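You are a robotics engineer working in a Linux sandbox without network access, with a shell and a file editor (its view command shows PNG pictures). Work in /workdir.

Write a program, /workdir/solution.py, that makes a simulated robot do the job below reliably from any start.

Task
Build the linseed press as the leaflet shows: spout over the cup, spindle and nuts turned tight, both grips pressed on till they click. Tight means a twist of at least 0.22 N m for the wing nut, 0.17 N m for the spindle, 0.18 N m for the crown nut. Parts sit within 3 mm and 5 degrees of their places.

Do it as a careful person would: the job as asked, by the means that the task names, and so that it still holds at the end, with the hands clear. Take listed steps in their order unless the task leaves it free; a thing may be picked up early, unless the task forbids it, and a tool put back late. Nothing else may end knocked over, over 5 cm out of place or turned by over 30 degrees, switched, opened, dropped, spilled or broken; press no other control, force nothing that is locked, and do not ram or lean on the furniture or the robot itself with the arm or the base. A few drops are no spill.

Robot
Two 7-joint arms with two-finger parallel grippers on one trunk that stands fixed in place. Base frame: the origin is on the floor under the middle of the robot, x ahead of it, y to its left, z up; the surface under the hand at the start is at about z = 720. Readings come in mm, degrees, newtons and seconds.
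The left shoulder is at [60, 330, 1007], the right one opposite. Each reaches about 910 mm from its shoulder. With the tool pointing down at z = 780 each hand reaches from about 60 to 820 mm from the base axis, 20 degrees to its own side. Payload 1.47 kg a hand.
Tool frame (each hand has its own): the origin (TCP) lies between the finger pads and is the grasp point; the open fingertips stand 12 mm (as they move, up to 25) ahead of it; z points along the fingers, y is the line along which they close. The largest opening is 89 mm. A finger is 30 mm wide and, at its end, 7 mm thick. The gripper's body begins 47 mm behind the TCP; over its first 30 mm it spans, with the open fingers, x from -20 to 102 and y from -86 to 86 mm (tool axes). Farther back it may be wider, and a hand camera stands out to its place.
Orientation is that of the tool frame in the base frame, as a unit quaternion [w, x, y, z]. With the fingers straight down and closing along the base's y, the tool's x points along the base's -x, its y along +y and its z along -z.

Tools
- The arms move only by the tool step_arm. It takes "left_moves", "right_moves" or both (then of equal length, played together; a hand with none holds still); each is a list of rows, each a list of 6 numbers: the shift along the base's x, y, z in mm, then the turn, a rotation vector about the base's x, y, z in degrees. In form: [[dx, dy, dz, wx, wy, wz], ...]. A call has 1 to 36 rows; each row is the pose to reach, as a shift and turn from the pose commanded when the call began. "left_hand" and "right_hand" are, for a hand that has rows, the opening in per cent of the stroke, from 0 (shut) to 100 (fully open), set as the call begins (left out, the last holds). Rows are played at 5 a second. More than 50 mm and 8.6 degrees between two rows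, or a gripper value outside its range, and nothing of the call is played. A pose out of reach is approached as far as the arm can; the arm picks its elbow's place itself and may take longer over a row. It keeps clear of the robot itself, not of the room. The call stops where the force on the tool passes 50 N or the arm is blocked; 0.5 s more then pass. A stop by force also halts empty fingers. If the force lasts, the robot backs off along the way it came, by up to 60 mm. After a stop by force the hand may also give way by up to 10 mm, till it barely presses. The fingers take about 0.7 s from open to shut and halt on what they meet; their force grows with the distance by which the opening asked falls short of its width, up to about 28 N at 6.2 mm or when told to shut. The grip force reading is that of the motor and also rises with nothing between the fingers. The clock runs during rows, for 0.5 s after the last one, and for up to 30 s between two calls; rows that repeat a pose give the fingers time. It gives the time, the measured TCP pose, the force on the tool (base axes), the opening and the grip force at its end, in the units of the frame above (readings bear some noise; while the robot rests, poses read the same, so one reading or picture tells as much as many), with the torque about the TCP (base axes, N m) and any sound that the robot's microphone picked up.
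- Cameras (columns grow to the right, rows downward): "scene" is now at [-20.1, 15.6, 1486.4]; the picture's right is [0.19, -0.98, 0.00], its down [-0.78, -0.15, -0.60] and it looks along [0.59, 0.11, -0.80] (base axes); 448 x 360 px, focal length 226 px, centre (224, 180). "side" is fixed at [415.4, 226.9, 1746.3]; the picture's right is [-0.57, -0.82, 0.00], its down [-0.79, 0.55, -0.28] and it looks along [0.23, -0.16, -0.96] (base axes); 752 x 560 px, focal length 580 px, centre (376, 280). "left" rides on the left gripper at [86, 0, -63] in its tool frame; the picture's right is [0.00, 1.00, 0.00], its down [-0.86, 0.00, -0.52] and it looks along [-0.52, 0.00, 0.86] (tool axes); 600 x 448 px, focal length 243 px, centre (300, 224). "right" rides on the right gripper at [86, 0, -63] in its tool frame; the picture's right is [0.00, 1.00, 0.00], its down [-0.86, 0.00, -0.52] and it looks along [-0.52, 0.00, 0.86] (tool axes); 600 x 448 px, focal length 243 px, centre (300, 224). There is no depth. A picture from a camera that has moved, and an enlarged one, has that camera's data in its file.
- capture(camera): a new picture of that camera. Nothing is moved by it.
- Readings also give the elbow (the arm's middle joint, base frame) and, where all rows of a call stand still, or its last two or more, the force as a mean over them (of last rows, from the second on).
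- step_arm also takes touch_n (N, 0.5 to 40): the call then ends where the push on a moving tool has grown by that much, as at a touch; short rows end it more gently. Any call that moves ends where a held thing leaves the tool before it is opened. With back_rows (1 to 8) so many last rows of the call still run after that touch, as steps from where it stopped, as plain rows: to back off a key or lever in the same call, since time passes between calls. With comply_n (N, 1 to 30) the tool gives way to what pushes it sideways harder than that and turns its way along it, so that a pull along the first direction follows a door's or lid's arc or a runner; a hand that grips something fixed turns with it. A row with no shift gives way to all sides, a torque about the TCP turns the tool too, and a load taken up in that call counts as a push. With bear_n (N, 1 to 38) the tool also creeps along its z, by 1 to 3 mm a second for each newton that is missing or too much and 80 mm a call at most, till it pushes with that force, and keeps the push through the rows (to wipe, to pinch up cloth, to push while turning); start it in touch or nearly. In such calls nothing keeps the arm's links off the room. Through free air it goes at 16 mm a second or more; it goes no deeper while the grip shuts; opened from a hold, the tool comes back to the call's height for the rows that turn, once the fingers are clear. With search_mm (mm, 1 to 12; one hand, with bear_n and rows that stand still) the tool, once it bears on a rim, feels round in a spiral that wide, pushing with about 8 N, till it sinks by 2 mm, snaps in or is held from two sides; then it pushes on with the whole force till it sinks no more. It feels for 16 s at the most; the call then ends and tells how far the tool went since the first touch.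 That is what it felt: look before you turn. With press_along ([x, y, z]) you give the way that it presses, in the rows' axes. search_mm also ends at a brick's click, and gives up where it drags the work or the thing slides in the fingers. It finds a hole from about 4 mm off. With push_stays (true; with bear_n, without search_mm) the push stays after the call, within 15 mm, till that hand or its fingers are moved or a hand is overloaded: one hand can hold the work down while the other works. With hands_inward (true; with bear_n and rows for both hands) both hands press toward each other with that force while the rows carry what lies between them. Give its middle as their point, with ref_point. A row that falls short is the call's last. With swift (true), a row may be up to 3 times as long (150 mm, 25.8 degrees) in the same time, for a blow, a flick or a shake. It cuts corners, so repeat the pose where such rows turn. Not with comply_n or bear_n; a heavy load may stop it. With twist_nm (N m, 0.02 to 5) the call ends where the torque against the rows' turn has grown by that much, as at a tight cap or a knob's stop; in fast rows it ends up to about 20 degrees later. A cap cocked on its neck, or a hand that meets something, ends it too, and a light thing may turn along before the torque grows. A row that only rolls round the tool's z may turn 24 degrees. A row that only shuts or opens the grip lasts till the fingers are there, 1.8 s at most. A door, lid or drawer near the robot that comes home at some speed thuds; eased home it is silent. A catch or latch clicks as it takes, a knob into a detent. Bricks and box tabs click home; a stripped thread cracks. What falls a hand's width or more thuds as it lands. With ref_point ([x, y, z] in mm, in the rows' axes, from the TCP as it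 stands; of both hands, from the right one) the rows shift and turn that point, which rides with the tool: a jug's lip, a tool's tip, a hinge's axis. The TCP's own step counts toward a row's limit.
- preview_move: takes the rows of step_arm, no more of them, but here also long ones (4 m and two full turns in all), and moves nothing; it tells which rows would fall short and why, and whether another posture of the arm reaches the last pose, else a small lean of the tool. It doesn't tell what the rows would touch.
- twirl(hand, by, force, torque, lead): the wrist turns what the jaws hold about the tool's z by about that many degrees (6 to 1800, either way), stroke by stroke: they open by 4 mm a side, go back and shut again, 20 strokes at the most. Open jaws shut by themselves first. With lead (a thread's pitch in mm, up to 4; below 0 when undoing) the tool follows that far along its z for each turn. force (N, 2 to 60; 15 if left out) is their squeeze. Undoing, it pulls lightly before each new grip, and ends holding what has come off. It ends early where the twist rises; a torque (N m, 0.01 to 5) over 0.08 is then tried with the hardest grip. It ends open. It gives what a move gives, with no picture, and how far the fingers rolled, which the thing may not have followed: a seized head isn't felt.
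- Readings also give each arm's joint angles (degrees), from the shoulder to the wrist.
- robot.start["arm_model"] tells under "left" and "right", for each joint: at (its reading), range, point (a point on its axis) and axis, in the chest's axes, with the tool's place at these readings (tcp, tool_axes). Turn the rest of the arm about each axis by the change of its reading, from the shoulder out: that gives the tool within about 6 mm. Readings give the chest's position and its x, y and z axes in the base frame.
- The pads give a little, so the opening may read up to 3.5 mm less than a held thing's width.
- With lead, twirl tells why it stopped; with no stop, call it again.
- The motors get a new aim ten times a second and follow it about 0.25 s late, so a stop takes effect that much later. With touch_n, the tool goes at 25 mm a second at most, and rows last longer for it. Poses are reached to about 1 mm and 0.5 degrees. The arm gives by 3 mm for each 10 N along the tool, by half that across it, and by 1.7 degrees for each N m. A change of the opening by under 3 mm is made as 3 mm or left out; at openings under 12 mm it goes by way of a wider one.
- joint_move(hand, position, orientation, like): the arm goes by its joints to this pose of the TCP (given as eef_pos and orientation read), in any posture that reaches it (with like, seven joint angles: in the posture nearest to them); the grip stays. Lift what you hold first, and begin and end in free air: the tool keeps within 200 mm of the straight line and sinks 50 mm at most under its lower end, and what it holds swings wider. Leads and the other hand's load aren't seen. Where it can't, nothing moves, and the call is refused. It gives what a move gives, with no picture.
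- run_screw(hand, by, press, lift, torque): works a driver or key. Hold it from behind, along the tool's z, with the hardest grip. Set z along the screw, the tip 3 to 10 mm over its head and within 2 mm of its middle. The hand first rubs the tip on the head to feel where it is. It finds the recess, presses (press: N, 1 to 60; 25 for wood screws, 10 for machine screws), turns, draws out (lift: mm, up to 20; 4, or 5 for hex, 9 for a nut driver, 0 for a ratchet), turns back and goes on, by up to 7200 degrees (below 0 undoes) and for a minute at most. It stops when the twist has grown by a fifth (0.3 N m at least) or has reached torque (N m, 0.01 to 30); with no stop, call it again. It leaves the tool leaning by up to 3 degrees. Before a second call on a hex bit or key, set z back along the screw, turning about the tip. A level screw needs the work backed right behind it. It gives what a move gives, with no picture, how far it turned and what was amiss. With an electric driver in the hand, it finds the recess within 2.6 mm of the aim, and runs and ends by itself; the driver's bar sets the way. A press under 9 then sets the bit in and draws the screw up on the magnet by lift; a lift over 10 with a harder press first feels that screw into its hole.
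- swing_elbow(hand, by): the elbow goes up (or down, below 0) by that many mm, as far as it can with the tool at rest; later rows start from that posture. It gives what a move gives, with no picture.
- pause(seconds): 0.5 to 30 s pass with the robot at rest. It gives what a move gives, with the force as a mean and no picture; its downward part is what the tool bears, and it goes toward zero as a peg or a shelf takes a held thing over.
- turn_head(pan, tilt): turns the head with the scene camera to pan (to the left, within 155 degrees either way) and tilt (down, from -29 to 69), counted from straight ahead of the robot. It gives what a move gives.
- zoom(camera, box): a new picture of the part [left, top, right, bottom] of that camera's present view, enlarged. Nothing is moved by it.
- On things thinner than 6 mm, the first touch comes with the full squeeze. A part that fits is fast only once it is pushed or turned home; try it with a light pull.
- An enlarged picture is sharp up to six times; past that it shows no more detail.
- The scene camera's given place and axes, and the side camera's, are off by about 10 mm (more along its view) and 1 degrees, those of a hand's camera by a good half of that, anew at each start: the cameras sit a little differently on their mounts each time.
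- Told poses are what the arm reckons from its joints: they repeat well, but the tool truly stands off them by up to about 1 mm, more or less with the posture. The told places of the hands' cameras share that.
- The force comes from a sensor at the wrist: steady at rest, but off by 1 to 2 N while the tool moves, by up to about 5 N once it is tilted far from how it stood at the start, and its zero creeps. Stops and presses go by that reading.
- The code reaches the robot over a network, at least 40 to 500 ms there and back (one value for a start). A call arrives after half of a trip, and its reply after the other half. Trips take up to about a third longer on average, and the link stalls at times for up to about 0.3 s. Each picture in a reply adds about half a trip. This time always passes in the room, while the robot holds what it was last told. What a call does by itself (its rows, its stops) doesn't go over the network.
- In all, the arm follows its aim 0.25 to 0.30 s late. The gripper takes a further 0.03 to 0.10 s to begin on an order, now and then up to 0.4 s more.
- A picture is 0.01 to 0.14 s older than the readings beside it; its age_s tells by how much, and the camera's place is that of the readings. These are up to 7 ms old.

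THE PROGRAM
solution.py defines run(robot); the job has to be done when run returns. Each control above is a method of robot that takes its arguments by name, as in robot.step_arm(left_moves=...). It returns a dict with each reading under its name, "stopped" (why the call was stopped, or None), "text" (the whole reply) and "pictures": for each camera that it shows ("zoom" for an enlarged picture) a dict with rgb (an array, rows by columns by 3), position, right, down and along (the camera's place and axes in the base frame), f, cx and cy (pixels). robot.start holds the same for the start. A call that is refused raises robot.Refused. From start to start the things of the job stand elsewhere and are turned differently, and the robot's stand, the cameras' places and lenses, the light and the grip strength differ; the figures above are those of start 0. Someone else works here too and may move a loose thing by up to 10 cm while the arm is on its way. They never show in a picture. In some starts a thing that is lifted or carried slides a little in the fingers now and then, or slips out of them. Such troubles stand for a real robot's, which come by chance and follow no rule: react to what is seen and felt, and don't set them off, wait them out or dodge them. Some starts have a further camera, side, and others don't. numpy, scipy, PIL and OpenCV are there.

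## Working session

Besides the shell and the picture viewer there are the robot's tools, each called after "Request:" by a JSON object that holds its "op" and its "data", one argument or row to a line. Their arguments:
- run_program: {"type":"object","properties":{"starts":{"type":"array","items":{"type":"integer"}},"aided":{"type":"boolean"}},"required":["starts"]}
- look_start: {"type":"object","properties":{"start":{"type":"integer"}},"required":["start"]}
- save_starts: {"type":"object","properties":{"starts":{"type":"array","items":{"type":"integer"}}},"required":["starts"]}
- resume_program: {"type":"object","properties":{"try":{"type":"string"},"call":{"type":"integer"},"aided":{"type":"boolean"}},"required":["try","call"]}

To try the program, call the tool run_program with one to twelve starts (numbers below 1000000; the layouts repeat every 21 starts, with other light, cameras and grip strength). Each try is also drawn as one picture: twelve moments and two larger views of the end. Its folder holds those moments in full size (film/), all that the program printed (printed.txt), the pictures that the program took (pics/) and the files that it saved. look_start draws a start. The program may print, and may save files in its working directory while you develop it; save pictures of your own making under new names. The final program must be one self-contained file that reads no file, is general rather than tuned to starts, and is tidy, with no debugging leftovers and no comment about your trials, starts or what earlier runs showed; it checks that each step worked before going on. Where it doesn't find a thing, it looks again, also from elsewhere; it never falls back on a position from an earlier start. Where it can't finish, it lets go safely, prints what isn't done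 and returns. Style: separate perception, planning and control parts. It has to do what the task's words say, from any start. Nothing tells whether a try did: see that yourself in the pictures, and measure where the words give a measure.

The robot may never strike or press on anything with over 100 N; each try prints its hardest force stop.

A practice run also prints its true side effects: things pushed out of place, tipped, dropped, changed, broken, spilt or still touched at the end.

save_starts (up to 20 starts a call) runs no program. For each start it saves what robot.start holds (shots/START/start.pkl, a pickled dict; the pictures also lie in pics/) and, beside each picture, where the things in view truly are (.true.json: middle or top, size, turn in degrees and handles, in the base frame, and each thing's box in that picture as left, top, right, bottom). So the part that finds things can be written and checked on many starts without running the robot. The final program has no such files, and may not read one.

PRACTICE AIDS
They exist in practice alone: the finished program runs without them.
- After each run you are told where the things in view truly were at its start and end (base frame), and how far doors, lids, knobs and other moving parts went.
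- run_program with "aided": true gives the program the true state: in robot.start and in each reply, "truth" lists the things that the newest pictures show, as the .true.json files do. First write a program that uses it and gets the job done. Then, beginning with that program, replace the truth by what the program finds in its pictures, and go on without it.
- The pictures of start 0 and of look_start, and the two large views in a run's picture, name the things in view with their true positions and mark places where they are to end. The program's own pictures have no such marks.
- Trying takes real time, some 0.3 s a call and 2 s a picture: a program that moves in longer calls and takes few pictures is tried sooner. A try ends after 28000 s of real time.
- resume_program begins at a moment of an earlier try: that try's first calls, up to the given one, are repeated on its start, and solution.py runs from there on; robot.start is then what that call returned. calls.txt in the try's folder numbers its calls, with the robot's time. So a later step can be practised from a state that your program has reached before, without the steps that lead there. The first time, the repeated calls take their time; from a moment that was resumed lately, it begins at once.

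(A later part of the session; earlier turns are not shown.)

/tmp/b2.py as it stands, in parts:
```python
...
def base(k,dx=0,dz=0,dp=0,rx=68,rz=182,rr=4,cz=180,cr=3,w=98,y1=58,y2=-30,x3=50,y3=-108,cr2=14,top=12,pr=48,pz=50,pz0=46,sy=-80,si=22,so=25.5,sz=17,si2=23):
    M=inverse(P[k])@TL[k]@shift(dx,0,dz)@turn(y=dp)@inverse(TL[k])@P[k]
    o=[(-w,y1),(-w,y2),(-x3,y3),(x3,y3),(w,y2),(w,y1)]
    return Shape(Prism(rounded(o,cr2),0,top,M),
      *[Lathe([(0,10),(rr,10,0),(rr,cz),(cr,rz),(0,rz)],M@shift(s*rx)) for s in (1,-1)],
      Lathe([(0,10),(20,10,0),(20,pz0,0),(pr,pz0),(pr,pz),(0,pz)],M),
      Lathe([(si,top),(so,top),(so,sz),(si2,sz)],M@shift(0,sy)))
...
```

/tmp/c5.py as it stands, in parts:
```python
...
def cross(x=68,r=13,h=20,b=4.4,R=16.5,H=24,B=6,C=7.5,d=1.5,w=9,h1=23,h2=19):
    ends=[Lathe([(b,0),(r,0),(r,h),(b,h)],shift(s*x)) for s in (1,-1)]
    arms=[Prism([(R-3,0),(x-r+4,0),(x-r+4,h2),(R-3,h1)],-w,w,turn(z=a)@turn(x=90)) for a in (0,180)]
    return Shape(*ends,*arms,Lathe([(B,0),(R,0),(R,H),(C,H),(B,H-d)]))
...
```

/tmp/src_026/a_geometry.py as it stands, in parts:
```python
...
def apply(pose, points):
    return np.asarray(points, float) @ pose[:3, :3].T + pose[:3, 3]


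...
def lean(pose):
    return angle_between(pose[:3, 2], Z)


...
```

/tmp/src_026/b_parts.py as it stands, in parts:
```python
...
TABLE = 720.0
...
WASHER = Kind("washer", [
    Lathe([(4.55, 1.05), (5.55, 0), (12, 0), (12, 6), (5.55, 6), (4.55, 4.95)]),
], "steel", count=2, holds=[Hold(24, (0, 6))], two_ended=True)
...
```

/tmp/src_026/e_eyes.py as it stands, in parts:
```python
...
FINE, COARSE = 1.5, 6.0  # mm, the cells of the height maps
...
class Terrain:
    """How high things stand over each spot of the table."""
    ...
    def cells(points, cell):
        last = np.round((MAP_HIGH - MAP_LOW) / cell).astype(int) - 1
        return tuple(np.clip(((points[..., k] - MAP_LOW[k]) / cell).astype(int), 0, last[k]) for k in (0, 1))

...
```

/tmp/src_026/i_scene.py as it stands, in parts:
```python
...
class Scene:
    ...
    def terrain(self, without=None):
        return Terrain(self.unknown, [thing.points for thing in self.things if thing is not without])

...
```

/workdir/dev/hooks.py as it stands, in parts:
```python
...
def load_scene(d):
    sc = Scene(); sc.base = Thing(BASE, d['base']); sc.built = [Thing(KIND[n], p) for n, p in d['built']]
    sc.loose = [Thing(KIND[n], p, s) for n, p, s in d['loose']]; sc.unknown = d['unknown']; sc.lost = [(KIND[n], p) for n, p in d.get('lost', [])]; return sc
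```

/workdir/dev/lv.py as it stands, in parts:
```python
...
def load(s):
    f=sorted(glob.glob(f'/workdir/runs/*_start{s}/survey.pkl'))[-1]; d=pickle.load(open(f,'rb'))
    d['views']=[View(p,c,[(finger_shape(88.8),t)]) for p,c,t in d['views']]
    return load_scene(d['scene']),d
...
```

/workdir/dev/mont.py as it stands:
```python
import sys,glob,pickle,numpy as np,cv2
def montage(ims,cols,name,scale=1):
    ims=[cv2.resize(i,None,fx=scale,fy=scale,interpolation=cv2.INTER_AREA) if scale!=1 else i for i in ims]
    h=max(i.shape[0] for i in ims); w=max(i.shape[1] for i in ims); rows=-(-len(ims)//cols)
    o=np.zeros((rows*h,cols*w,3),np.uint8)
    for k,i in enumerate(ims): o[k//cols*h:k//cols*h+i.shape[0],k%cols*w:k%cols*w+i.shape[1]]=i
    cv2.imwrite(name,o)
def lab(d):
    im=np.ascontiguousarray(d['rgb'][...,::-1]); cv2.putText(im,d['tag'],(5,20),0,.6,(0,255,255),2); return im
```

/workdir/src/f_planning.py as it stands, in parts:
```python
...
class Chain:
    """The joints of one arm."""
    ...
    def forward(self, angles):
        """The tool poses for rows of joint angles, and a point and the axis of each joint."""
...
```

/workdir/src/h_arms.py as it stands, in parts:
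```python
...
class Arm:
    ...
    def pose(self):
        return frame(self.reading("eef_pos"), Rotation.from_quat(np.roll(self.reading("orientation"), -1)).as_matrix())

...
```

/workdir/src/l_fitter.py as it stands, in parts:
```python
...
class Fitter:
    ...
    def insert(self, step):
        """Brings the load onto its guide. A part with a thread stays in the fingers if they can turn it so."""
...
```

```bash
cd /workdir && grep -h "blocked" runs/027_start*/log.txt | cut -c1-420; N=12 W=210 ./lg 027_start0 234 242; ls runs/027_start0/film; python3 - <<'E'
import pickle,numpy as np
np.set_printoptions(precision=1,suppress=True,linewidth=200)
s=pickle.load(open('/workdir/runs/027_start0/ck_233.pkl','rb'))['start']
m=s['arm_model']['left']
for k in m: print(k, np.array(m[k]))
E
```

```text
[240] 310.3 step_arm l 9x[ -0.   0. -40.   0.   0.   0.] {'touch_n': 5} -> [816.7, -67.9, 831.7] F [-0.4, 0.4, -0.4] w 31.1 [27, 69, 1, 54, 5, 9, -7] STOP in row 4 (left hand): the arm was blocked (forearm on something outside);  the left forearm leant on something, up to 53 N | hardest press of base, trunk or arm so far: 51 N | stops so far: 1
[262] 338.1 step_arm l 10x[  0.1    0.17 -40.    -0.     0.     0.  ] {'touch_n': 5} -> [823.2, -70.7, 832.2] F [-0.3, 0.0, 0.1] w 30.7 [28, 71, 0, 50, 5, 10, -8] STOP in row 5 (left hand): the arm was blocked (forearm on something outside);  the left forearm leant on something, up to 54 N | hardest press of base, trunk or arm so far: 52 N | stops so far: 2
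[234] 302.4 s l 1x[0. 0. 0.] {hand: 100.0} -> [625.8 32.7 877.7] F [-0.1 0.0 -0.4] w 88.8 gf 0.1 
[235] 303.4 s l 2x[0. 0. 39.6] -> [625.0 32.0 918.1] F [0.1 0.5 -0.3] w 88.8 
[236] 306.2 J l {position: [809.2 -62.4 917.8]} -> [808.8 -62.4 917.2] F [0.0 0.6 -0.5] w 88.8 [28 58 0 58 5 19 -6] 
[237] 307.9 s l 6x[0. 0. -90.] -> [809.7 -62.1 827.7] F [0.3 0.2 0.2] w 88.8 
[238] FIT look_at piston 0.92 n=392 at [818. -67.5 720.8] d [-0.7 0.4 -1.2] w [0. 0. 0.]
[239] 309.0 s l 2x[-0.72 0.38 -17.06] {hand: 34.9} -> [811.5 -63.9 826.4] F [-0.2 0.2 -0.1] w 31.1 gf 0.0 the left forearm leant on something up to 25 N
[240] 310.3 s l 9x[-0. 0. -40.] {touch_n: 5} -> [816.7 -67.9 831.7] F [-0.4 0.4 -0.4] w 31.1 [27 69 1 54 5 9 -7] STOP the arm was blocked (forearm on something outside); the left forearm leant on something up t
[240] TROUBLE the fingers met something beside the piston
[241] 311.2 s l 1x[0. 0. 0.] {hand: 50.8} -> [816.4 -67.8 830.8] F [0.0 0.7 -0.4] w 45.1 gf 0.0 the left forearm leant on something up to 8 N | hardest press of base trunk or arm so far: 51 N | stops so far: 1
[242] 312.6 s l 4x[0. 0. 35.] -> [816.2 -66.7 864.0] F [0.0 0.3 -0.3] w 45.1 the left forearm leant on something up to 6 N | hardest press of base trunk or arm so far: 51 N | stops so far: 1
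00_0s.png
01_24s.png
02_56s.png
03_80s.png
04_97s.png
05_122s.png
06_145s.png
07_180s.png
08_214s.png
09_268s.png
10_314s.png
11_372s.png
at [  37.8  -20.2  -14.8  118.2   -5.1   81.4 -155.4]
range [[-175.  175.]
 [-116.  118.]
 [-175.  175.]
 [  -3.  181.]
 [-175.  175.]
 [ -95.  178.]
 [-175.  175.]]
point [[ 60.  330.    0. ]
 [ 60.  330.    0. ]
 [-19.8 391.9 275. ]
 [ 26.1 373.3 292.5]
 [347.3 233.7 317.5]
 [347.3 233.7 317.5]
 [416.4 202.1 220.4]]
axis [[ 0.   0.  -1. ]
 [ 0.6  0.8  0. ]
 [ 0.3 -0.2 -0.9]
 [ 0.4  0.9 -0.1]
 [-0.9  0.4  0.2]
 [ 0.4  0.9  0. ]
 [ 0.  -0.   1. ]]
slides [False False False False False False False]
tcp [416.4 202.2  70.6]
tool_axes [[-1. -0.  0.]
 [-0.  1.  0.]
 [-0.  0. -1.]]
```

View /workdir/runs/027_start0/film.png

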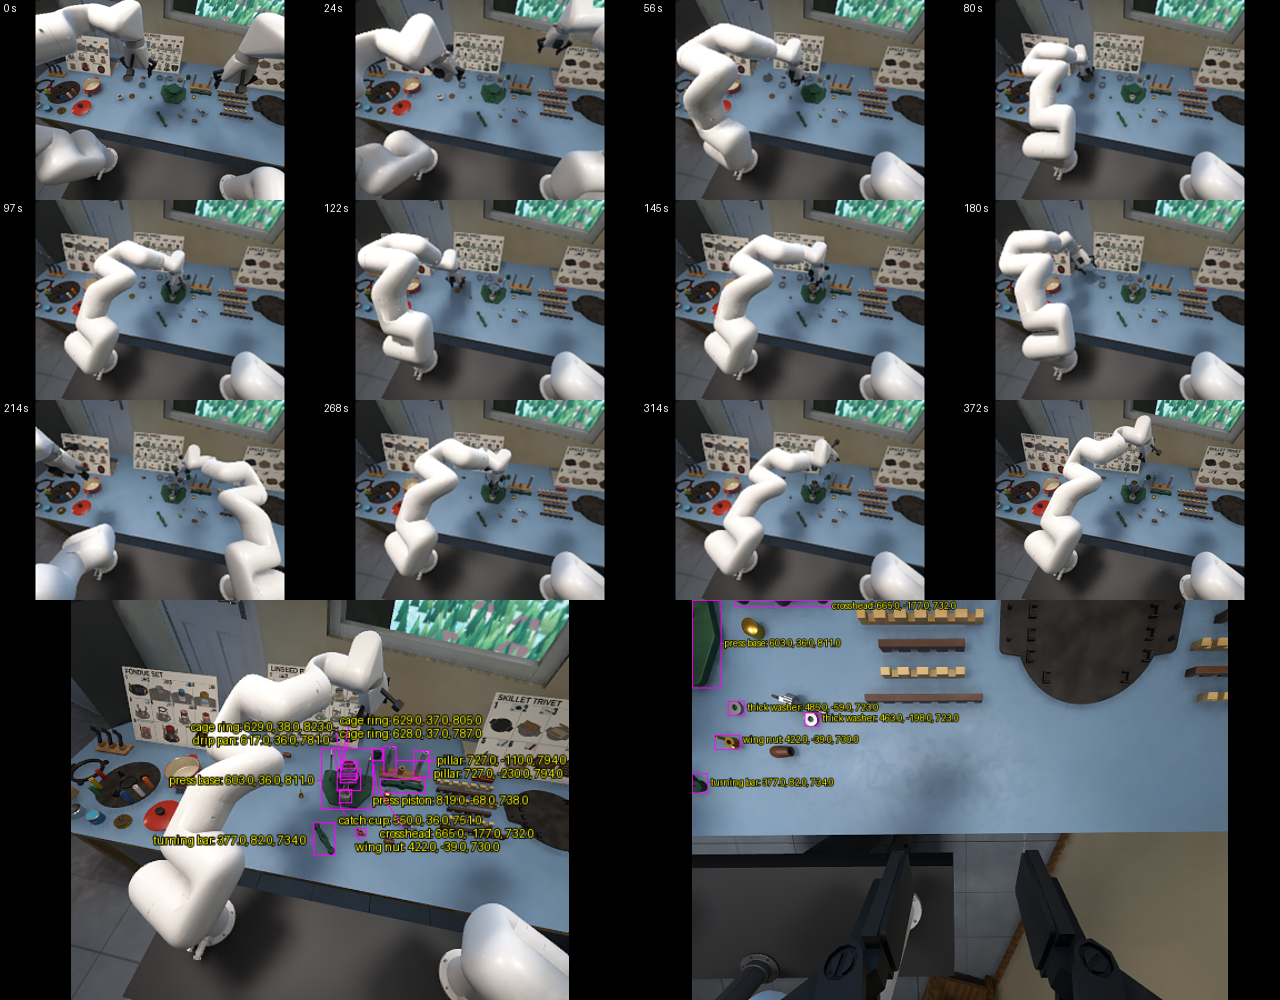

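```bash
cd /workdir && cat dev/lv.py | head -30; cat > dev/ck.py <<'E'
import sys, os, pickle, types
os.chdir('/tmp')
import glob
src = ''.join(open(f).read() for f in sorted(glob.glob('/workdir/src/*.py')))
exec(compile(src + open('/workdir/dev/hooks.py').read(), 'all', 'exec'))
def ck(run, n):
    d = pickle.load(open(f'/workdir/runs/{run}/ck_{n}.pkl', 'rb'))
    return load_scene(d['scene']), {s: Chain(d['start'], s) for s in ('left', 'right')}, d
E
cat > /tmp/t.py <<'E'
exec(open('/workdir/dev/ck.py').read())
sc, ch, d = ck('027_start0', 233)
c = ch['left']
for q in ([27,69,1,54,5,9,-7],[28,71,0,50,5,10,-8]):
    T,P,A = c.forward(np.array([q],float))
    print(T[0][:3,3], '\n', P[0], '\n', A[0])
    for x in (-68,68):
        r = apply(sc.base.pose,(x,0,182)); v = r-P[0,5]
        print('rod', r, 'along j5', v@A[0,4], 'along j6', v@A[0,5], 'perp', v@np.cross(A[0,4],A[0,5]))
    v = P[0,3]-P[0,5]; print('elbow', v@A[0,4], v@A[0,5], v@np.cross(A[0,4],A[0,5]))
    v = P[0,6]-P[0,5]; print('j7', v@A[0,4], v@A[0,5], v@np.cross(A[0,4],A[0,5]))
E
python3 /tmp/t.py
```

```text
import glob,os
os.chdir('/tmp')
for f in sorted(glob.glob('/workdir/src/*.py'))+['/workdir/dev/hooks.py']: exec(compile(open(f).read(),f,'exec'))
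sys.path.insert(0,'/workdir/dev')
from mont import montage
def load(s):
    f=sorted(glob.glob(f'/workdir/runs/*_start{s}/survey.pkl'))[-1]; d=pickle.load(open(f,'rb'))
    d['views']=[View(p,c,[(finger_shape(88.8),t)]) for p,c,t in d['views']]
    return load_scene(d['scene']),d
def map_image(sc,scale=.4):
    h=sc.terrain().fine-TABLE; im=cv2.applyColorMap((255*np.sqrt(np.clip(h/330,0,1))).astype(np.uint8),cv2.COLORMAP_TURBO)
    return cv2.resize(np.ascontiguousarray(im[::-1,::-1]),None,fx=scale,fy=scale,interpolation=cv2.INTER_AREA)
[820.44 -62.99 832.65] 
 [[  59.87  329.82 1006.9 ]
 [  59.87  329.82 1006.9 ]
 [ 303.62  205.81 1111.91]
 [ 319.97  196.44 1062.88]
 [ 611.7    43.35  941.48]
 [ 611.7    43.35  941.48]
 [ 723.2    -8.56  932.76]] 
 [[ 0.    0.   -1.  ]
 [ 0.45  0.89  0.  ]
 [-0.83  0.42 -0.36]
 [ 0.46  0.89 -0.02]
 [-0.74  0.39  0.54]
 [ 0.41  0.91 -0.09]
 [-0.65  0.36  0.67]]
rod [627.84 104.01 902.86] along j5 -9.145156483304246 along j6 65.07228799323299 perp 33.36942284130517
rod [627.49 -31.99 902.86] along j5 -62.33232614964675 along j6 -58.227544506685696 perp 11.839202463291711
elbow 342.43929133531645 6.817964010888093 77.27359156323178
j7 -107.76733326941007 0.01375045269881118 -59.89977238788296
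[823.93 -72.92 838.09] 
 [[  59.87  329.82 1006.9 ]
 [  59.87  329.82 1006.9 ]
 [ 304.51  199.93 1102.31]
 [ 319.61  191.9  1052.64]
 [ 614.09   35.4   942.77]
 [ 614.09   35.4   942.77]
 [ 725.11  -17.84  936.28]] 
 [[ 0.    0.   -1.  ]
 [ 0.47  0.88  0.  ]
 [-0.84  0.44 -0.33]
 [ 0.47  0.88 -0.  ]
 [-0.76  0.4   0.52]
 [ 0.43  0.9  -0.07]
 [-0.66  0.37  0.66]]
rod [627.84 104.01 902.86] along j5 -3.376970389057656 along j6 70.66127054885608 perp 38.526078160634555
rod [627.49 -31.99 902.86] along j5 -57.795965645609456 along j6 -51.99848792924001 perp 16.425902796628694
elbow 342.4392913353165 6.81796401088804 77.27359156323155
j7 -108.79631495590016 0.013750452698587507 -58.009850074817685
```

View /workdir/runs/027_start0/film/10_314s.png

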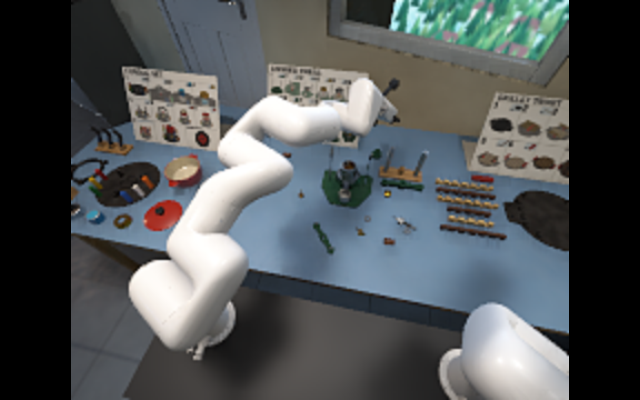

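```bash
cd /workdir && for a in "1 352 381" "2 385 408" "9 330 356"; do set -- $a; echo "== $1"; N=14 W=200 ./lg 027_start$1 $2 $3 'PLAN|TROUBLE|STEP'; done; echo == 3;  N=45 W=200 ./lg 027_start3 525 570
```

```text
== 1
[356] =========== STEP 11 washer cpu 51 wall 689
[356] PLAN washer 0.1s (right 8.9 lean 0 0 tcp [0.0 0.0 25.0] w 24 from [363.0 -101.0 720.0] to [562.0 112.0 877.0] 0 40.0 36.0)
[356] PLAN washer 0.1s None
[379] =========== STEP 12 washer cpu 52 wall 764
[379] PLAN washer 0.1s None
[379] PLAN washer 0.1s None
[379] TROUBLE there is no way to take the washer
[381] PLAN washer 0.1s None
[381] PLAN washer 0.1s None
[381] TROUBLE there is no way to take the washer
== 2
[406] =========== STEP 12 washer cpu 50 wall 744
[406] PLAN washer 0.1s None
[406] PLAN washer 0.1s None
[406] TROUBLE there is no way to take the washer
[408] PLAN washer 0.1s None
[408] PLAN washer 0.1s None
[408] TROUBLE there is no way to take the washer
== 9
[332] PLAN washer 0.1s None
[332] PLAN washer 0.1s (left 8.9 lean 0 0 tcp [0.0 0.0 25.0] w 24 from [400.0 -45.0 720.0] to [611.0 114.0 877.0] 0 40.0 36.0)
[354] =========== STEP 12 washer cpu 46 wall 895
[354] PLAN washer 0.1s None
[354] PLAN washer 0.1s None
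[354] TROUBLE there is no way to take the washer
[356] PLAN washer 0.1s None
[356] PLAN washer 0.1s None
[356] TROUBLE there is no way to take the washer
== 3
[525] 1012.9 s r 1x[0. 0. -0. -0. -0. -3.] -> [625.1 -174.8 911.9] F [-0.7 0.1 0.6] M [-0.01 -0.06 0.18] w 18.7 
[526] 1014.1 s r 1x[0. 0. -0. -0. -0. -3.] -> [625.1 -174.7 911.9] F [0.4 0.3 0.6] M [-0.04 -0.09 0.34] w 19.1 
[527] 1015.3 s r 1x[0. 0. -0. -0. -0. -3.] -> [625.1 -174.7 911.8] F [-3.4 -0.2 1.3] M [-0.14 -0.12 0.34] w 19.1 
[528] 1016.5 s r 1x[0. 0. -0. -0. -0. -3.] -> [625.0 -174.6 912.0] F [-4.2 -0.4 1.6] M [-0.02 -0.02 0.46] w 19.1 
[529] 1017.7 s r 1x[0. 0. -0. -0. -0. -3.] -> [625.0 -174.6 912.0] F [-4.3 -0.4 1.6] M [0.04 0.0 0.52] w 19.1 
[529] TIGHTEN 0.46
[530] 1019.3 s r 1x[0. 0. 0.] {hand: 67.6} -> [626.0 -174.8 911.7] F [-0.7 0.0 0.5] w 60.5 gf 0.1 
[531] 1020.8 s r 3x[0. 0. 40.] -> [625.8 -174.8 951.8] F [-0.4 -0.1 0.3] w 60.5 
[532] FIT check wing nut 0.71 n=381 at [625.2 -172.5 885.2] d [-0. 1.1 1.6] w [0.8 0. 27.]
[532] =========== STEP 15 spindle cpu 44 wall 1836
[532] PLAN spindle 0.3s (right 10.7 lean 20 60 tcp [-15.0 0.0 71.0] w 27.8 from [878.0 -282.0 726.0] to [626.0 -106.0 849.0] 0 43.8 39.8)
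[533] 1023.5 s r 1x[0. 0. 0.] {hand: 100.0} -> [625.7 -174.9 951.5] F [-0.6 0.0 0.3] w 88.6 gf 0.1 
[534] 1025.8 J r {position: [811.6 -292.6 898.2]} -> [811.7 -292.5 898.0] F [-0.9 -0.4 0.1] w 88.6 [1 48 1 65 2 48 -8] 
[535] 1028.0 s r 6x[0. 0. -90.] -> [811.9 -292.7 807.7] F [-0.7 0.1 0.4] w 88.6 
[536] FIT look_at spindle 0.68 n=215 at [877.3 -282.5 724.3] d [-1. -0.3 -1.2] w [0. -0. -0.7]
[536] FIT look_at spindle 0.69 n=215 at [877.4 -282.5 724.7] d [0. 0. -0.2] w [0.1 -0.7 0.]
[537] 1030.2 s r 2x[-1.24 -0.02 -16.43 0.1 -0.66 -0.7] {hand: 49.3} -> [810.2 -292.4 791.7] F [-0.6 0.0 0.5] w 43.9 gf 0.0 
[538] 1033.0 s r 9x[-0. -0. -40.] {touch_n: 5} -> [810.2 -292.7 751.8] F [-0.6 -0.1 0.4] w 43.9 
[539] 1034.9 s r 1x[0. 0. 0.] {hand: 0.0} -> [810.3 -292.7 752.2] F [-0.7 -0.1 0.5] w 27.4 gf 27.9 
[540] 1037.2 s r 6x[0. 0. 55.] -> [810.7 -292.7 806.9] F [-0.6 0.0 -1.2] w 27.4 
[541] 1039.9 s r 7x[0. 0. 210.] -> [810.5 -292.4 1016.5] F [-0.2 0.0 -0.6] w 27.4 
[541] J REFUSED it found no way there; nothing moved
[541] TROUBLE J was refused: it found no way there; nothing moved
[542] 1042.7 J r {position: [720.4 -202.9 970.3]} -> [720.4 -202.7 969.4] F [-0.7 -0.1 -1.2] w 27.4 [1 48 1 50 27 86 29] 
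[543] 1044.5 J r {position: [634.0 -119.6 1016.7]} -> [633.5 -119.2 1016.7] F [-0.6 0.0 -1.3] w 27.4 [-1 50 3 50 51 108 66] 
[544] 1046.4 s r 4x[0. -0. -42.2] -> [634.0 -119.3 974.3] F [-0.8 0.1 -1.2] w 27.4 
[545] FIT look_in_hand spindle 0.68 n=248 at [627. -106.3 903.2] d [-0.1 0.2 0.3] w [-1.4 -0.9 -0.2]
[546] FIT line_up crosshead 0.63 n=444 at [626.7 -106.2 859.8] d [0.3 -0.5 0.2] w [0. 0. -0.]
[547] 1050.2 s r 6x[0.85 -1.31 -15.54 1.4 0.88 -0.] -> [634.7 -121.2 959.1] F [-1.1 0.1 -1.1] M [-0.06 -0.11 -0.11] w 27.4 
[548] 1053.0 s r 9x[-0. -0. -13.] {touch_n: 4} -> [634.8 -121.0 946.0] F [-0.5 0.1 -1.4] w 27.4 
[549] 1054.6 s r 3x[-0. -0. -10.] {touch_n: 4} -> [634.9 -120.8 935.2] F [-0.8 0.0 -1.2] w 27.4 
[550] 1056.7 s r 14x[-0. -0. -20.] {touch_n: 4} -> [634.8 -120.8 929.8] F [-1.3 -0.3 -1.9] M [0.01 -0.09 -0.15] w 27.7 [-1 54 3 57 50 102 58] STOP touch; the commanded pose now lies on the rows line a
[550] LOWER 9.8 (short 10)
[551] 1058.1 s r 1x[0. 0. 0.] {hand: 44.8} -> [635.1 -120.8 931.5] F [-0.9 -0.1 0.0] w 40.0 gf 0.0 
[552] 1059.9 s r 4x[0. 0. 40.] -> [634.7 -120.4 971.5] F [-0.9 -0.2 0.1] M [-0.03 -0.09 -0.12] w 40.0 
[553] 1062.1 s r 5x[-159.75 -58.15 0.] -> [474.9 -179.2 970.3] F [-1.0 0.1 0.1] w 40.0 heard: thud
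[554] 1064.4 J r {position: [580.2 -124.6 974.2]} -> [580.5 -124.2 974.1] F [-0.8 -0.2 0.3] w 40.0 [21 17 1 94 0 69 -7] 
[555] 1066.3 s r 4x[46.5 18.37 0.] -> [626.3 -106.1 974.0] F [-0.6 -0.3 0.4] w 40.0 
[556] FIT reach_for spindle 0.17 n=278 at [629.6 -106.4 862.] d [3.5 -0.3 2.6] w [0.2 0.8 -0.]
[557] 1068.2 s r 1x[0. 0. 0.] {hand: 45.0} -> [626.1 -106.3 973.9] F [-0.7 -0.2 0.3] w 40.0 gf 0.1 
[558] 1071.1 s r 9x[0. -0. -35.] {touch_n: 5} -> [627.2 -106.1 938.7] F [-0.6 -0.3 0.6] w 40.0 
[559] 1072.7 s r 1x[0. 0. 0.] {hand: 0.0} -> [627.2 -106.1 939.0] F [-0.7 -0.2 0.6] w 0.0 gf 23.1 
[559] TROUBLE the spindle is not properly between the fingers
[560] 1074.2 s r 1x[0. 0. 0.] {hand: 15.8} -> [627.2 -106.1 939.0] F [-0.7 -0.3 0.6] w 14.0 gf 0.0 
[561] 1075.9 s r 4x[0. 0. 35.] -> [626.4 -106.3 974.0] F [-0.8 -0.2 0.1] w 14.0 
```

```bash
cd /workdir && cat dev/pm.py | head -20; python3 dev/pm.py 027_start3 545 556 0.7; ls runs/027_start3/film
```

```text
import sys,glob,cv2,os
sys.path.insert(0,'/workdir/dev')
from mont import montage
r=sys.argv[1]; a=int(sys.argv[2]); b=int(sys.argv[3]); sc=float(sys.argv[4]) if len(sys.argv)>4 else .62
fs=[f for f in sorted(glob.glob(f'/workdir/runs/{r}/dbg/*.jpg')) if a<=int(os.path.basename(f)[:4])<=b and (len(sys.argv)<6 or any(k in f for k in sys.argv[5].split(',')))]
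montage([cv2.imread(f) for f in fs],min(len(fs),int(1500/(600*sc))),'/tmp/m.png',sc)
00_0s.png
01_37s.png
02_88s.png
03_143s.png
04_204s.png
05_286s.png
06_395s.png
07_545s.png
08_713s.png
09_879s.png
10_1028s.png
11_1175s.png
```

View /tmp/m.png

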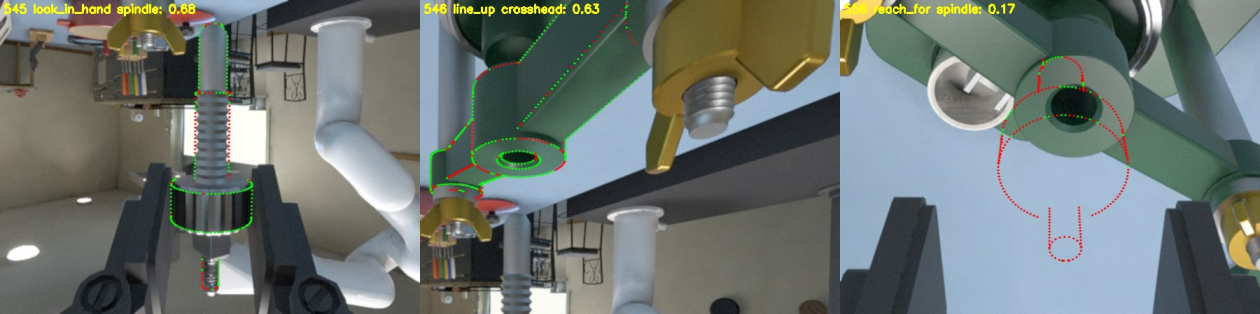

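```bash
cd /workdir && cat >> dev/ck.py <<'E'
sys.path.insert(0,'/workdir/dev')
from mont import montage
def tmap(sc, centre=None, half=200, scale=2, marks=()):
    h = sc.terrain().fine - TABLE
    im = cv2.applyColorMap((255*np.sqrt(np.clip(h/330,0,1))).astype(np.uint8), cv2.COLORMAP_TURBO)
    u = np.repeat(np.repeat(sc.unknown > TABLE, 4, 0), 4, 1); im[u] = im[u] * 0.6 + 90
    for p in marks:
        i, j = Terrain.cells(np.array(p), FINE); cv2.circle(im, (int(j), int(i)), 14, (255,255,255), 1)
    if centre is not None:
        i, j = Terrain.cells(np.array(centre), FINE); n = int(half/FINE); im = cv2.copyMakeBorder(im, n, n, n, n, cv2.BORDER_CONSTANT)[i:i+2*n, j:j+2*n]
    return cv2.resize(np.ascontiguousarray(im[::-1, ::-1]), None, fx=scale, fy=scale, interpolation=cv2.INTER_NEAREST if scale >= 1 else cv2.INTER_AREA)
E
cat > /tmp/t.py <<'E'
exec(open('/workdir/dev/ck.py').read())
ims=[]
for r,n in (('027_start1',379),('027_start2',406),('027_start9',354)):
    sc, ch, d = ck(r, n)
    t=[t for t in sc.loose if t.kind is WASHER][0]; print(r, t.pose[:3,3], lean(t.pose), t.score)
    ims.append(tmap(sc, t.middle, 180, 2, [t.middle]))
montage(ims,3,'/tmp/m.png',1)
E
python3 /tmp/t.py
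```

```text
027_start1 [ 515.01 -192.79  719.7 ] 0.0 0.886463770318706
027_start2 [ 518.19 -258.64  719.85] 0.0 0.9153944058694923
027_start9 [747.56 -75.85 720.72] 0.0 0.8532799695797063
```

View /tmp/m.png

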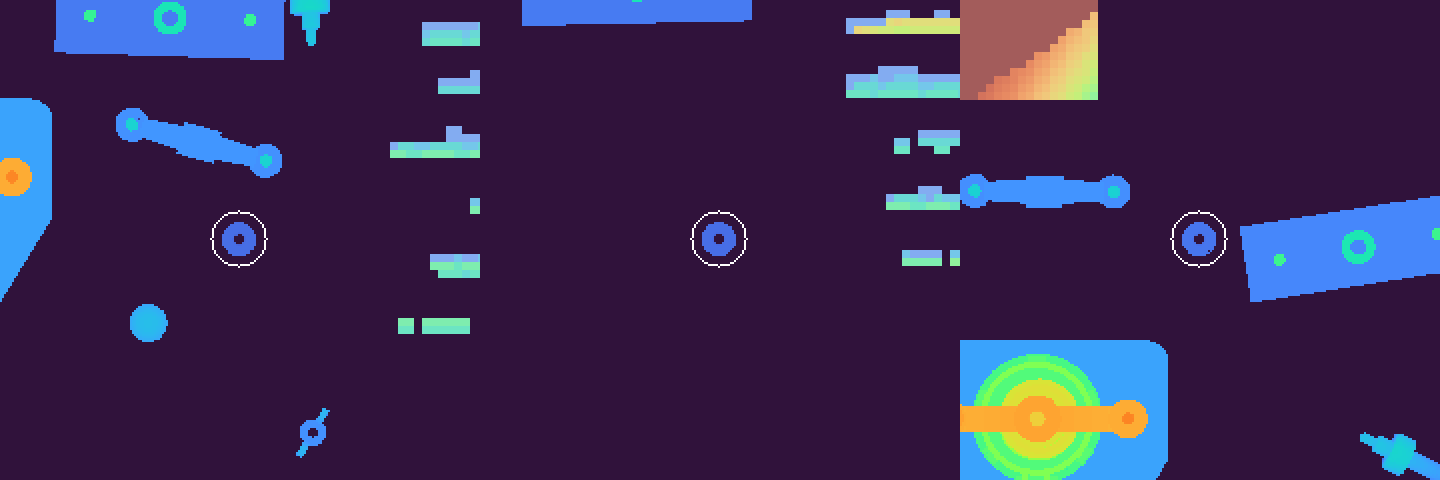

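```bash
cd /workdir && N=32 W=260 ./lg 027_start5 268 292 | cut -c1-250; echo; for s in 1 2 3 4 5 6 8 9 10; do echo $s $(grep -h "LOWER" runs/027_start$s/log.txt | awk '{printf "%s ", $3}'); done
```

```text
[268] 421.6 s r 1x[0. 0. 0.] {hand: 0.0} -> [707.4 -130.3 861.1] F [0.1 0.1 0.4] w 19.6 gf 22.8 
[269] 424.0 s r 8x[0. 0. 71.28] -> [707.7 -129.9 932.9] F [0.4 0.1 -2.1] w 19.6 
[270] 425.5 J r {position: [677.0 36.4 898.4]} -> [676.7 37.3 897.4] F [-0.1 0.2 -2.5] w 19.6 [30 48 1 60 1 62 -14] 
[271] 427.4 s r 4x[-21.5 -12.76 120.] -> [655.7 23.9 1018.3] F [0.0 0.2 -1.8] w 19.6 
[272] 428.9 J r {position: [554.1 75.4 1051.9]} -> [553.9 75.4 1051.3] F [-0.1 0.0 -2.2] w 19.6 [37 26 3 72 -1 73 -4] 
[273] FIT look_at_press base 0.82 n=641 at [595.6 44.2 720.5] d [2.2 3. 0.] w [0. 0. 0.]
[274] 431.3 s r 5x[40.87 34.7 -0.99] -> [595.1 110.5 1050.6] F [0.2 0.2 -2.3] w 19.6 
[275] FIT look_in_hand pillar 0.93 n=349 at [597.3 112.8 922.3] d [-0.3 0.1 0.1] w [0.4 -0.2 0.]
[276] FIT line_up guide 0.83 n=126 at [597.4 112.2 720.7] d [0. 0.1 0.2] w [0. 0. 0.]
[277] 434.1 s r 5x[0.6 0.35 -14.87 -0.35 0.2 0.] -> [595.5 111.0 1035.9] F [0.2 0.3 -1.9] w 19.6 
[278] 436.7 s r 9x[-0. -0. -13.] {touch_n: 4} -> [595.8 110.8 1023.3] F [0.2 0.2 -2.1] w 19.6 
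[279] 439.6 s r 31x[-0. -0. -154.3] {touch_n: 4} -> [595.6 110.8 984.1] F [-0.2 -0.2 -2.3] w 19.6 [37 39 3 61 -2 70 -3] STOP touch; the commanded pose now lies on the rows line as far along as the tool got 
[280] 449.4 s r 2x[0. 0. 0.] {bear_n: 8 search_mm: 3 press_along: [0 0 -1]} -> [594.8 110.0 903.4] F [-0.2 0.0 -1.9] w 18.5 the right tool went since the first touch: [-0.1 -0.4 -66.9]
[280] LOWER 40.7 (short 0.0)
[280] TROUBLE the pillar does not go into its place
[281] 456.2 s r 30x[0. 0. 147.98] {touch_n: 15} -> [594.7 110.4 1051.3] F [0.3 0.2 -2.3] w 18.5 
[282] 457.5 s r 2x[-38.62 -31.76 0.] -> [555.3 77.4 1051.0] F [0.0 -0.1 -2.3] w 18.5 
[283] 458.6 J r {position: [556.9 78.7 1050.8]} -> [556.4 78.6 1050.3] F [0.2 0.2 -2.1] w 18.5 [38 27 1 70 0 74 -4] 
[284] FIT look_at_press base 0.83 n=639 at [594.3 45. 720.3] d [-1.3 0.7 -0.2] w [0. 0. 0.2]
[285] 460.7 s r 4x[37.12 32.53 -0.24 -0. 0. 0.21] -> [594.1 111.5 1050.3] F [0.1 0.0 -2.1] w 18.5 
[286] FIT look_in_hand pillar 0.71 n=297 at [595.1 112.4 920.5] d [-0.9 -1. -1.5] w [0.1 -0.3 -0.]
[287] FIT line_up guide 0.84 n=148 at [597.8 112.3 720.] d [1.9 -0.6 -0.3] w [0. 0. 0.]
[288] 463.5 s r 5x[3.1 0.52 -13.75 -0.14 0.28 0.] -> [596.5 112.2 1037.1] F [0.0 0.2 -2.0] w 18.5 
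[289] 466.1 s r 9x[0. -0. -13.] {touch_n: 4} -> [597.5 111.5 1023.5] F [0.2 0.0 -2.2] w 18.5 
[290] 468.6 s r 31x[0. -0. -154.3] {touch_n: 4} -> [597.1 111.8 992.4] F [0.1 0.1 -2.3] w 18.5 [39 41 1 58 0 73 -4] STOP touch; the commanded pose now lies on the rows line as far along as the tool got 
[291] 477.3 s r 2x[0. 0. 0.] {bear_n: 8 search_mm: 3 press_along: [0 0 -1]} -> [595.5 110.2 912.4] F [0.0 -0.1 -2.2] w 18.5 the right tool went since the first touch: [-1.5 -1.6 -78.6]
[291] LOWER 48.9 (short 0.0)
[291] TROUBLE the pillar does not go into its place
[292] 483.9 s r 29x[0. 0. 140.96] {touch_n: 15} -> [595.2 110.4 1052.6] F [0.3 0.0 -2.4] w 18.5 

1 1.3 2.6 3.0 4.5 -0.3 -0.5 -0.7 -1.7 -1.0 0.2 1.2 -0.4
2 1.4 4.1 3.0 5.0 -0.2 -0.5 0.0 -1.6 1.2 2.1 6.4 1.2 -0.1
3 1.3 1.7 3.0 4.7 -3.0 -0.5 0.1 -2.7 2.4 0.6 1.4 0.9 -0.2 6.7 8.0 9.8
4 1.1 3.6 2.9 5.3 -2.4 -0.6 -0.3 -4.2 0.3 7.6 0.3 1.5 0.2 -0.1 7.0 7.5 9.8 1.0 5.8 2.5 3.0
5 1.1 4.2 2.9 4.7 -1.6 -0.1 0.1 -1.5 40.7 48.9 36.5 47.0 39.2
6 0.8 0.3 2.9 4.5 -1.2 -0.3 -0.1 -0.7 1.1 0.7
8 1.4 4.7 2.9 4.4 -0.5 -0.5 -0.7 -1.1 1.4
9 1.0 2.6 2.8 4.5 -0.9 -0.0 -0.5 -5.3 -2.7 0.5 0.6 1.6 0.1
10 1.0 3.0 3.1 3.5 -0.6 -0.2 -0.2 -4.1 3.1 23.4 1.1 32.5 7.2 33.3 9.2 29.8
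```

```bash
cd /workdir && N=9 W=230 ./lg 027_start10 232 237; echo; N=16 W=230 ./lg 027_start2 357 370; echo;  N=14 W=230 ./lg 027_start9 203 212; echo; N=22 W=230 ./lg 027_start2 130 150 'FIT|TROU|hand'
```

```text
[232] FIT look_in_hand pillar 0.93 n=359 at [610. 8. 920.] d [-0.5 0.3 0.2] w [0.1 -0.2 -0.]
[233] FIT line_up guide 0.91 n=117 at [610.8 7.8 718.8] d [0.5 0. 0.2] w [0. 0. 0.]
[234] 348.9 s r 6x[1.22 -0.13 -15.07 -0.09 0.17 -0.] -> [608.8 6.4 1034.4] F [0.0 -0.2 -1.5] w 19.4 
[235] 351.4 s r 9x[-0. 0. -13.] {touch_n: 4} -> [609.0 6.7 1021.0] F [-0.3 -0.3 -1.4] w 19.4 
[236] 356.2 s r 31x[-0. 0. -154.3] {touch_n: 4} -> [607.9 6.0 925.1] F [-0.4 -0.3 -1.7] w 19.4 [32 28 0 88 0 54 1] STOP touch; the commanded pose now lies on the rows line as far along as the tool got 
[237] 377.9 s r 2x[0. 0. 0.] {bear_n: 8 search_mm: 3 press_along: [0 0 -1]} -> [607.0 6.5 863.8] F [1.5 -1.0 7.3] w 18.4 the right tool went since the first touch: [-1.8 0.0 -0.6]
[237] LOWER 3.1 (short 0.0)
[237] TROUBLE the pillar does not go into its place

[357] 509.6 s r 5x[42.78 26.05 0.33 -0. 0. -0.01] -> [644.8 24.7 952.5] F [0.0 -0.8 -4.2] w 34.1 
[358] FIT look_in_hand crosshead 0.85 n=461 at [644.7 24.4 923.3] d [-0. -0.1 0.9] w [0.1 0. -0.1]
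[359] FIT line_up guide 0.87 n=1 at [644.4 24.7 720.9] d [-0.3 0.3 0.] w [0. 0. 0.1]
[360] 512.0 s r 6x[0.04 0.15 -15.92 -0.1 -0.03 0.09] -> [644.8 24.9 937.0] F [-0.2 -0.7 -4.0] w 34.1 
[361] 514.5 s r 9x[-0. -0. -13.] {touch_n: 4} -> [644.9 24.6 923.3] F [-0.2 -0.7 -4.1] w 34.1 
[362] 516.3 s r 6x[-0. -0. -29.3] {touch_n: 4} -> [644.8 24.6 895.1] F [-0.3 -1.0 -3.2] w 34.1 
[363] 517.7 s r 7x[-0. -0. -10.] {touch_n: 4} -> [644.8 24.7 895.1] F [-0.1 -0.8 -2.0] w 34.1 [31 50 0 56 0 75 -46] STOP touch; the commanded pose now lies on the rows line as far along as the tool got 
[364] 523.5 s r 2x[0. 0. 0.] {bear_n: 8 search_mm: 3 press_along: [0 0 -1]} -> [643.7 23.8 895.2] F [0.8 0.0 -1.2] M [0.14 0.07 -0.01] w 34.1 [31 48 0 59 0 72 -46] STOP it sank and bears again or is held from two sides; the right 
[364] LOWER 6.4 (short 0.0)
[364] TROUBLE the crosshead does not go into its place
[365] 526.6 s r 12x[0. 0. 59.02] {touch_n: 15} -> [643.2 23.4 954.2] F [-0.2 -0.6 -4.5] w 34.1 
[366] 527.7 s r 1x[-21.38 -12.96 0.] -> [622.8 10.5 954.4] F [-0.1 -0.6 -4.2] w 34.1 
[367] 528.7 J r {position: [601.9 -1.3 952.1]} -> [602.4 -1.3 952.3] F [0.2 -0.6 -4.0] w 34.1 [31 34 1 73 0 73 -46] 
[368] FIT look_at_press base 0.86 n=298 at [645. 24.3 721.3] d [0.3 -0.1 0.8] w [0. 0. -0.]
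[369] 530.6 s r 5x[43.03 25.85 0.41 -0. 0. -0.01] -> [644.9 24.6 952.2] F [-0.1 -0.8 -4.4] w 34.1 
[370] FIT look_in_hand crosshead 0.83 n=451 at [645. 23.7 917.8] d [-0. -0.5 -5.2] w [-1.1 -0. 0.3]

[203] 299.4 s l 6x[0. 0. 55.] -> [723.7 25.9 827.2] F [0.2 -0.4 -2.4] w 23.6 
[204] 300.8 s l 3x[0. 0. 90.] -> [722.7 26.4 914.4] F [0.2 -0.1 -3.6] w 23.6 
[205] 302.5 J l {position: [615.1 42.4 917.2]} -> [614.3 42.6 917.0] F [0.2 -0.5 -2.0] w 23.6 [26 25 2 95 0 50 -3] 
[206] FIT look_at_press base 0.86 n=617 at [612.1 45.5 720.5] d [-0.6 -0.1 0.] w [0. 0. 0.4]
[207] 304.1 s l 3x[-0.53 0.14 -7.59 -0. 0. 0.44] -> [614.7 42.4 909.5] F [0.3 -0.2 -2.4] w 23.6 
[208] FIT look_in_hand piston 0.85 n=342 at [611.9 44. 857.5] d [-0.5 0.4 0.6] w [-0.2 -0.2 -0.]
[209] FIT line_up ring 0.81 n=991 at [613.4 44. 815.3] d [1.4 0.2 0.5] w [0. 0. 0.]
[210] 306.9 s l 6x[2. -0.32 -15.15 0.15 0.17 -0.] -> [616.4 42.1 894.0] F [0.2 -0.2 -2.1] w 23.6 
[211] 309.6 s l 9x[0. 0. -13.] {touch_n: 4} -> [616.8 41.9 884.2] F [-0.4 0.0 -1.8] w 23.6 [26 28 2 96 0 47 -3] STOP touch; the commanded pose now lies on the rows line as far along as the tool got 
[212] 328.3 s l 2x[0. 0. 0.] {bear_n: 8 search_mm: 3 press_along: [0 0 -1]} -> [617.6 41.1 862.1] F [1.2 -0.2 5.9] w 23.6 the left tool went since the first touch: [0.2 -0.8 -1.9]
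[212] LOWER -5.3 (short 0.0)
[212] TROUBLE the piston does not go into its place

[132] 178.9 s r 1x[0. 0. 0.] {hand: 100.0} -> [337.7 -479.8 1083.7] F [-1.0 -0.2 -0.3] M [0.01 -0.15 0.0] w 88.9 gf 0.1 
[135] FIT look_at puck 0.66 n=395 at [770.7 0.6 721.3] d [0.2 -0. -2.8] w [0. 0. 0.]
[136] 184.8 s r 2x[0.18 -0.01 -19.12] {hand: 65.3} -> [761.9 -4.0 795.1] F [-0.5 0.0 -0.3] w 57.7 gf 0.2 
[138] 188.5 s r 1x[0. 0. 0.] {hand: 45.6} -> [762.2 -3.9 755.1] F [-0.9 0.0 -0.6] M [0.02 -0.15 -0.02] w 40.8 gf 0.1 
[142] FIT look_at_press base 0.86 n=644 at [644.2 24.2 720.6] d [-1.5 1.1 0.1] w [0. 0. 0.6]
[144] FIT look_in_hand puck 0.58 n=351 at [660.6 25.8 811.1] d [15.2 1. -9.] w [0.2 -4.4 0.]
[144] TROUBLE the puck has slid in the fingers
[148] FIT look_at_press base 0.86 n=465 at [644.7 24.4 721.] d [0.4 0.3 0.5] w [0. 0. -0.1]
[150] FIT look_in_hand puck 0.57 n=386 at [658.4 25.9 814.6] d [13.4 0.3 -5.5] w [-0. -1.9 -0.]
[150] TROUBLE the puck has slid in the fingers
```

```bash
cd /workdir && grep -h "FIT.* puck" runs/027_start*/log.txt | awk '{print $3,$5}' | sort | awk '{a[$1]=a[$1]" "$2} END{for(k in a) print k, a[k]}'; python3 - <<'E'
import glob,cv2,sys
sys.path.insert(0,'/workdir/dev')
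from mont import montage
fs=[]
for s in (2,4,7):
    g=sorted(glob.glob(f'/workdir/runs/027_start{s}/dbg/*puck*.jpg'))
    fs+=[[f for f in g if k in f][0] for k in ('look_at','in_hand','check')]
montage([cv2.imread(f) for f in fs],3,'/tmp/m.png',.8)
E
```

```text
identify  spot
check  0.62 0.64 0.64 0.64 0.66 0.67 0.68 0.70 0.70 0.71 0.72
look_at  0.21 0.61 0.62 0.62 0.63 0.63 0.64 0.65 0.66 0.67 0.68 0.69 0.71
look_in_hand  0.12 0.57 0.57 0.58 0.58 0.58 0.61 0.61 0.61 0.62 0.62 0.63 0.63 0.63 0.64
```

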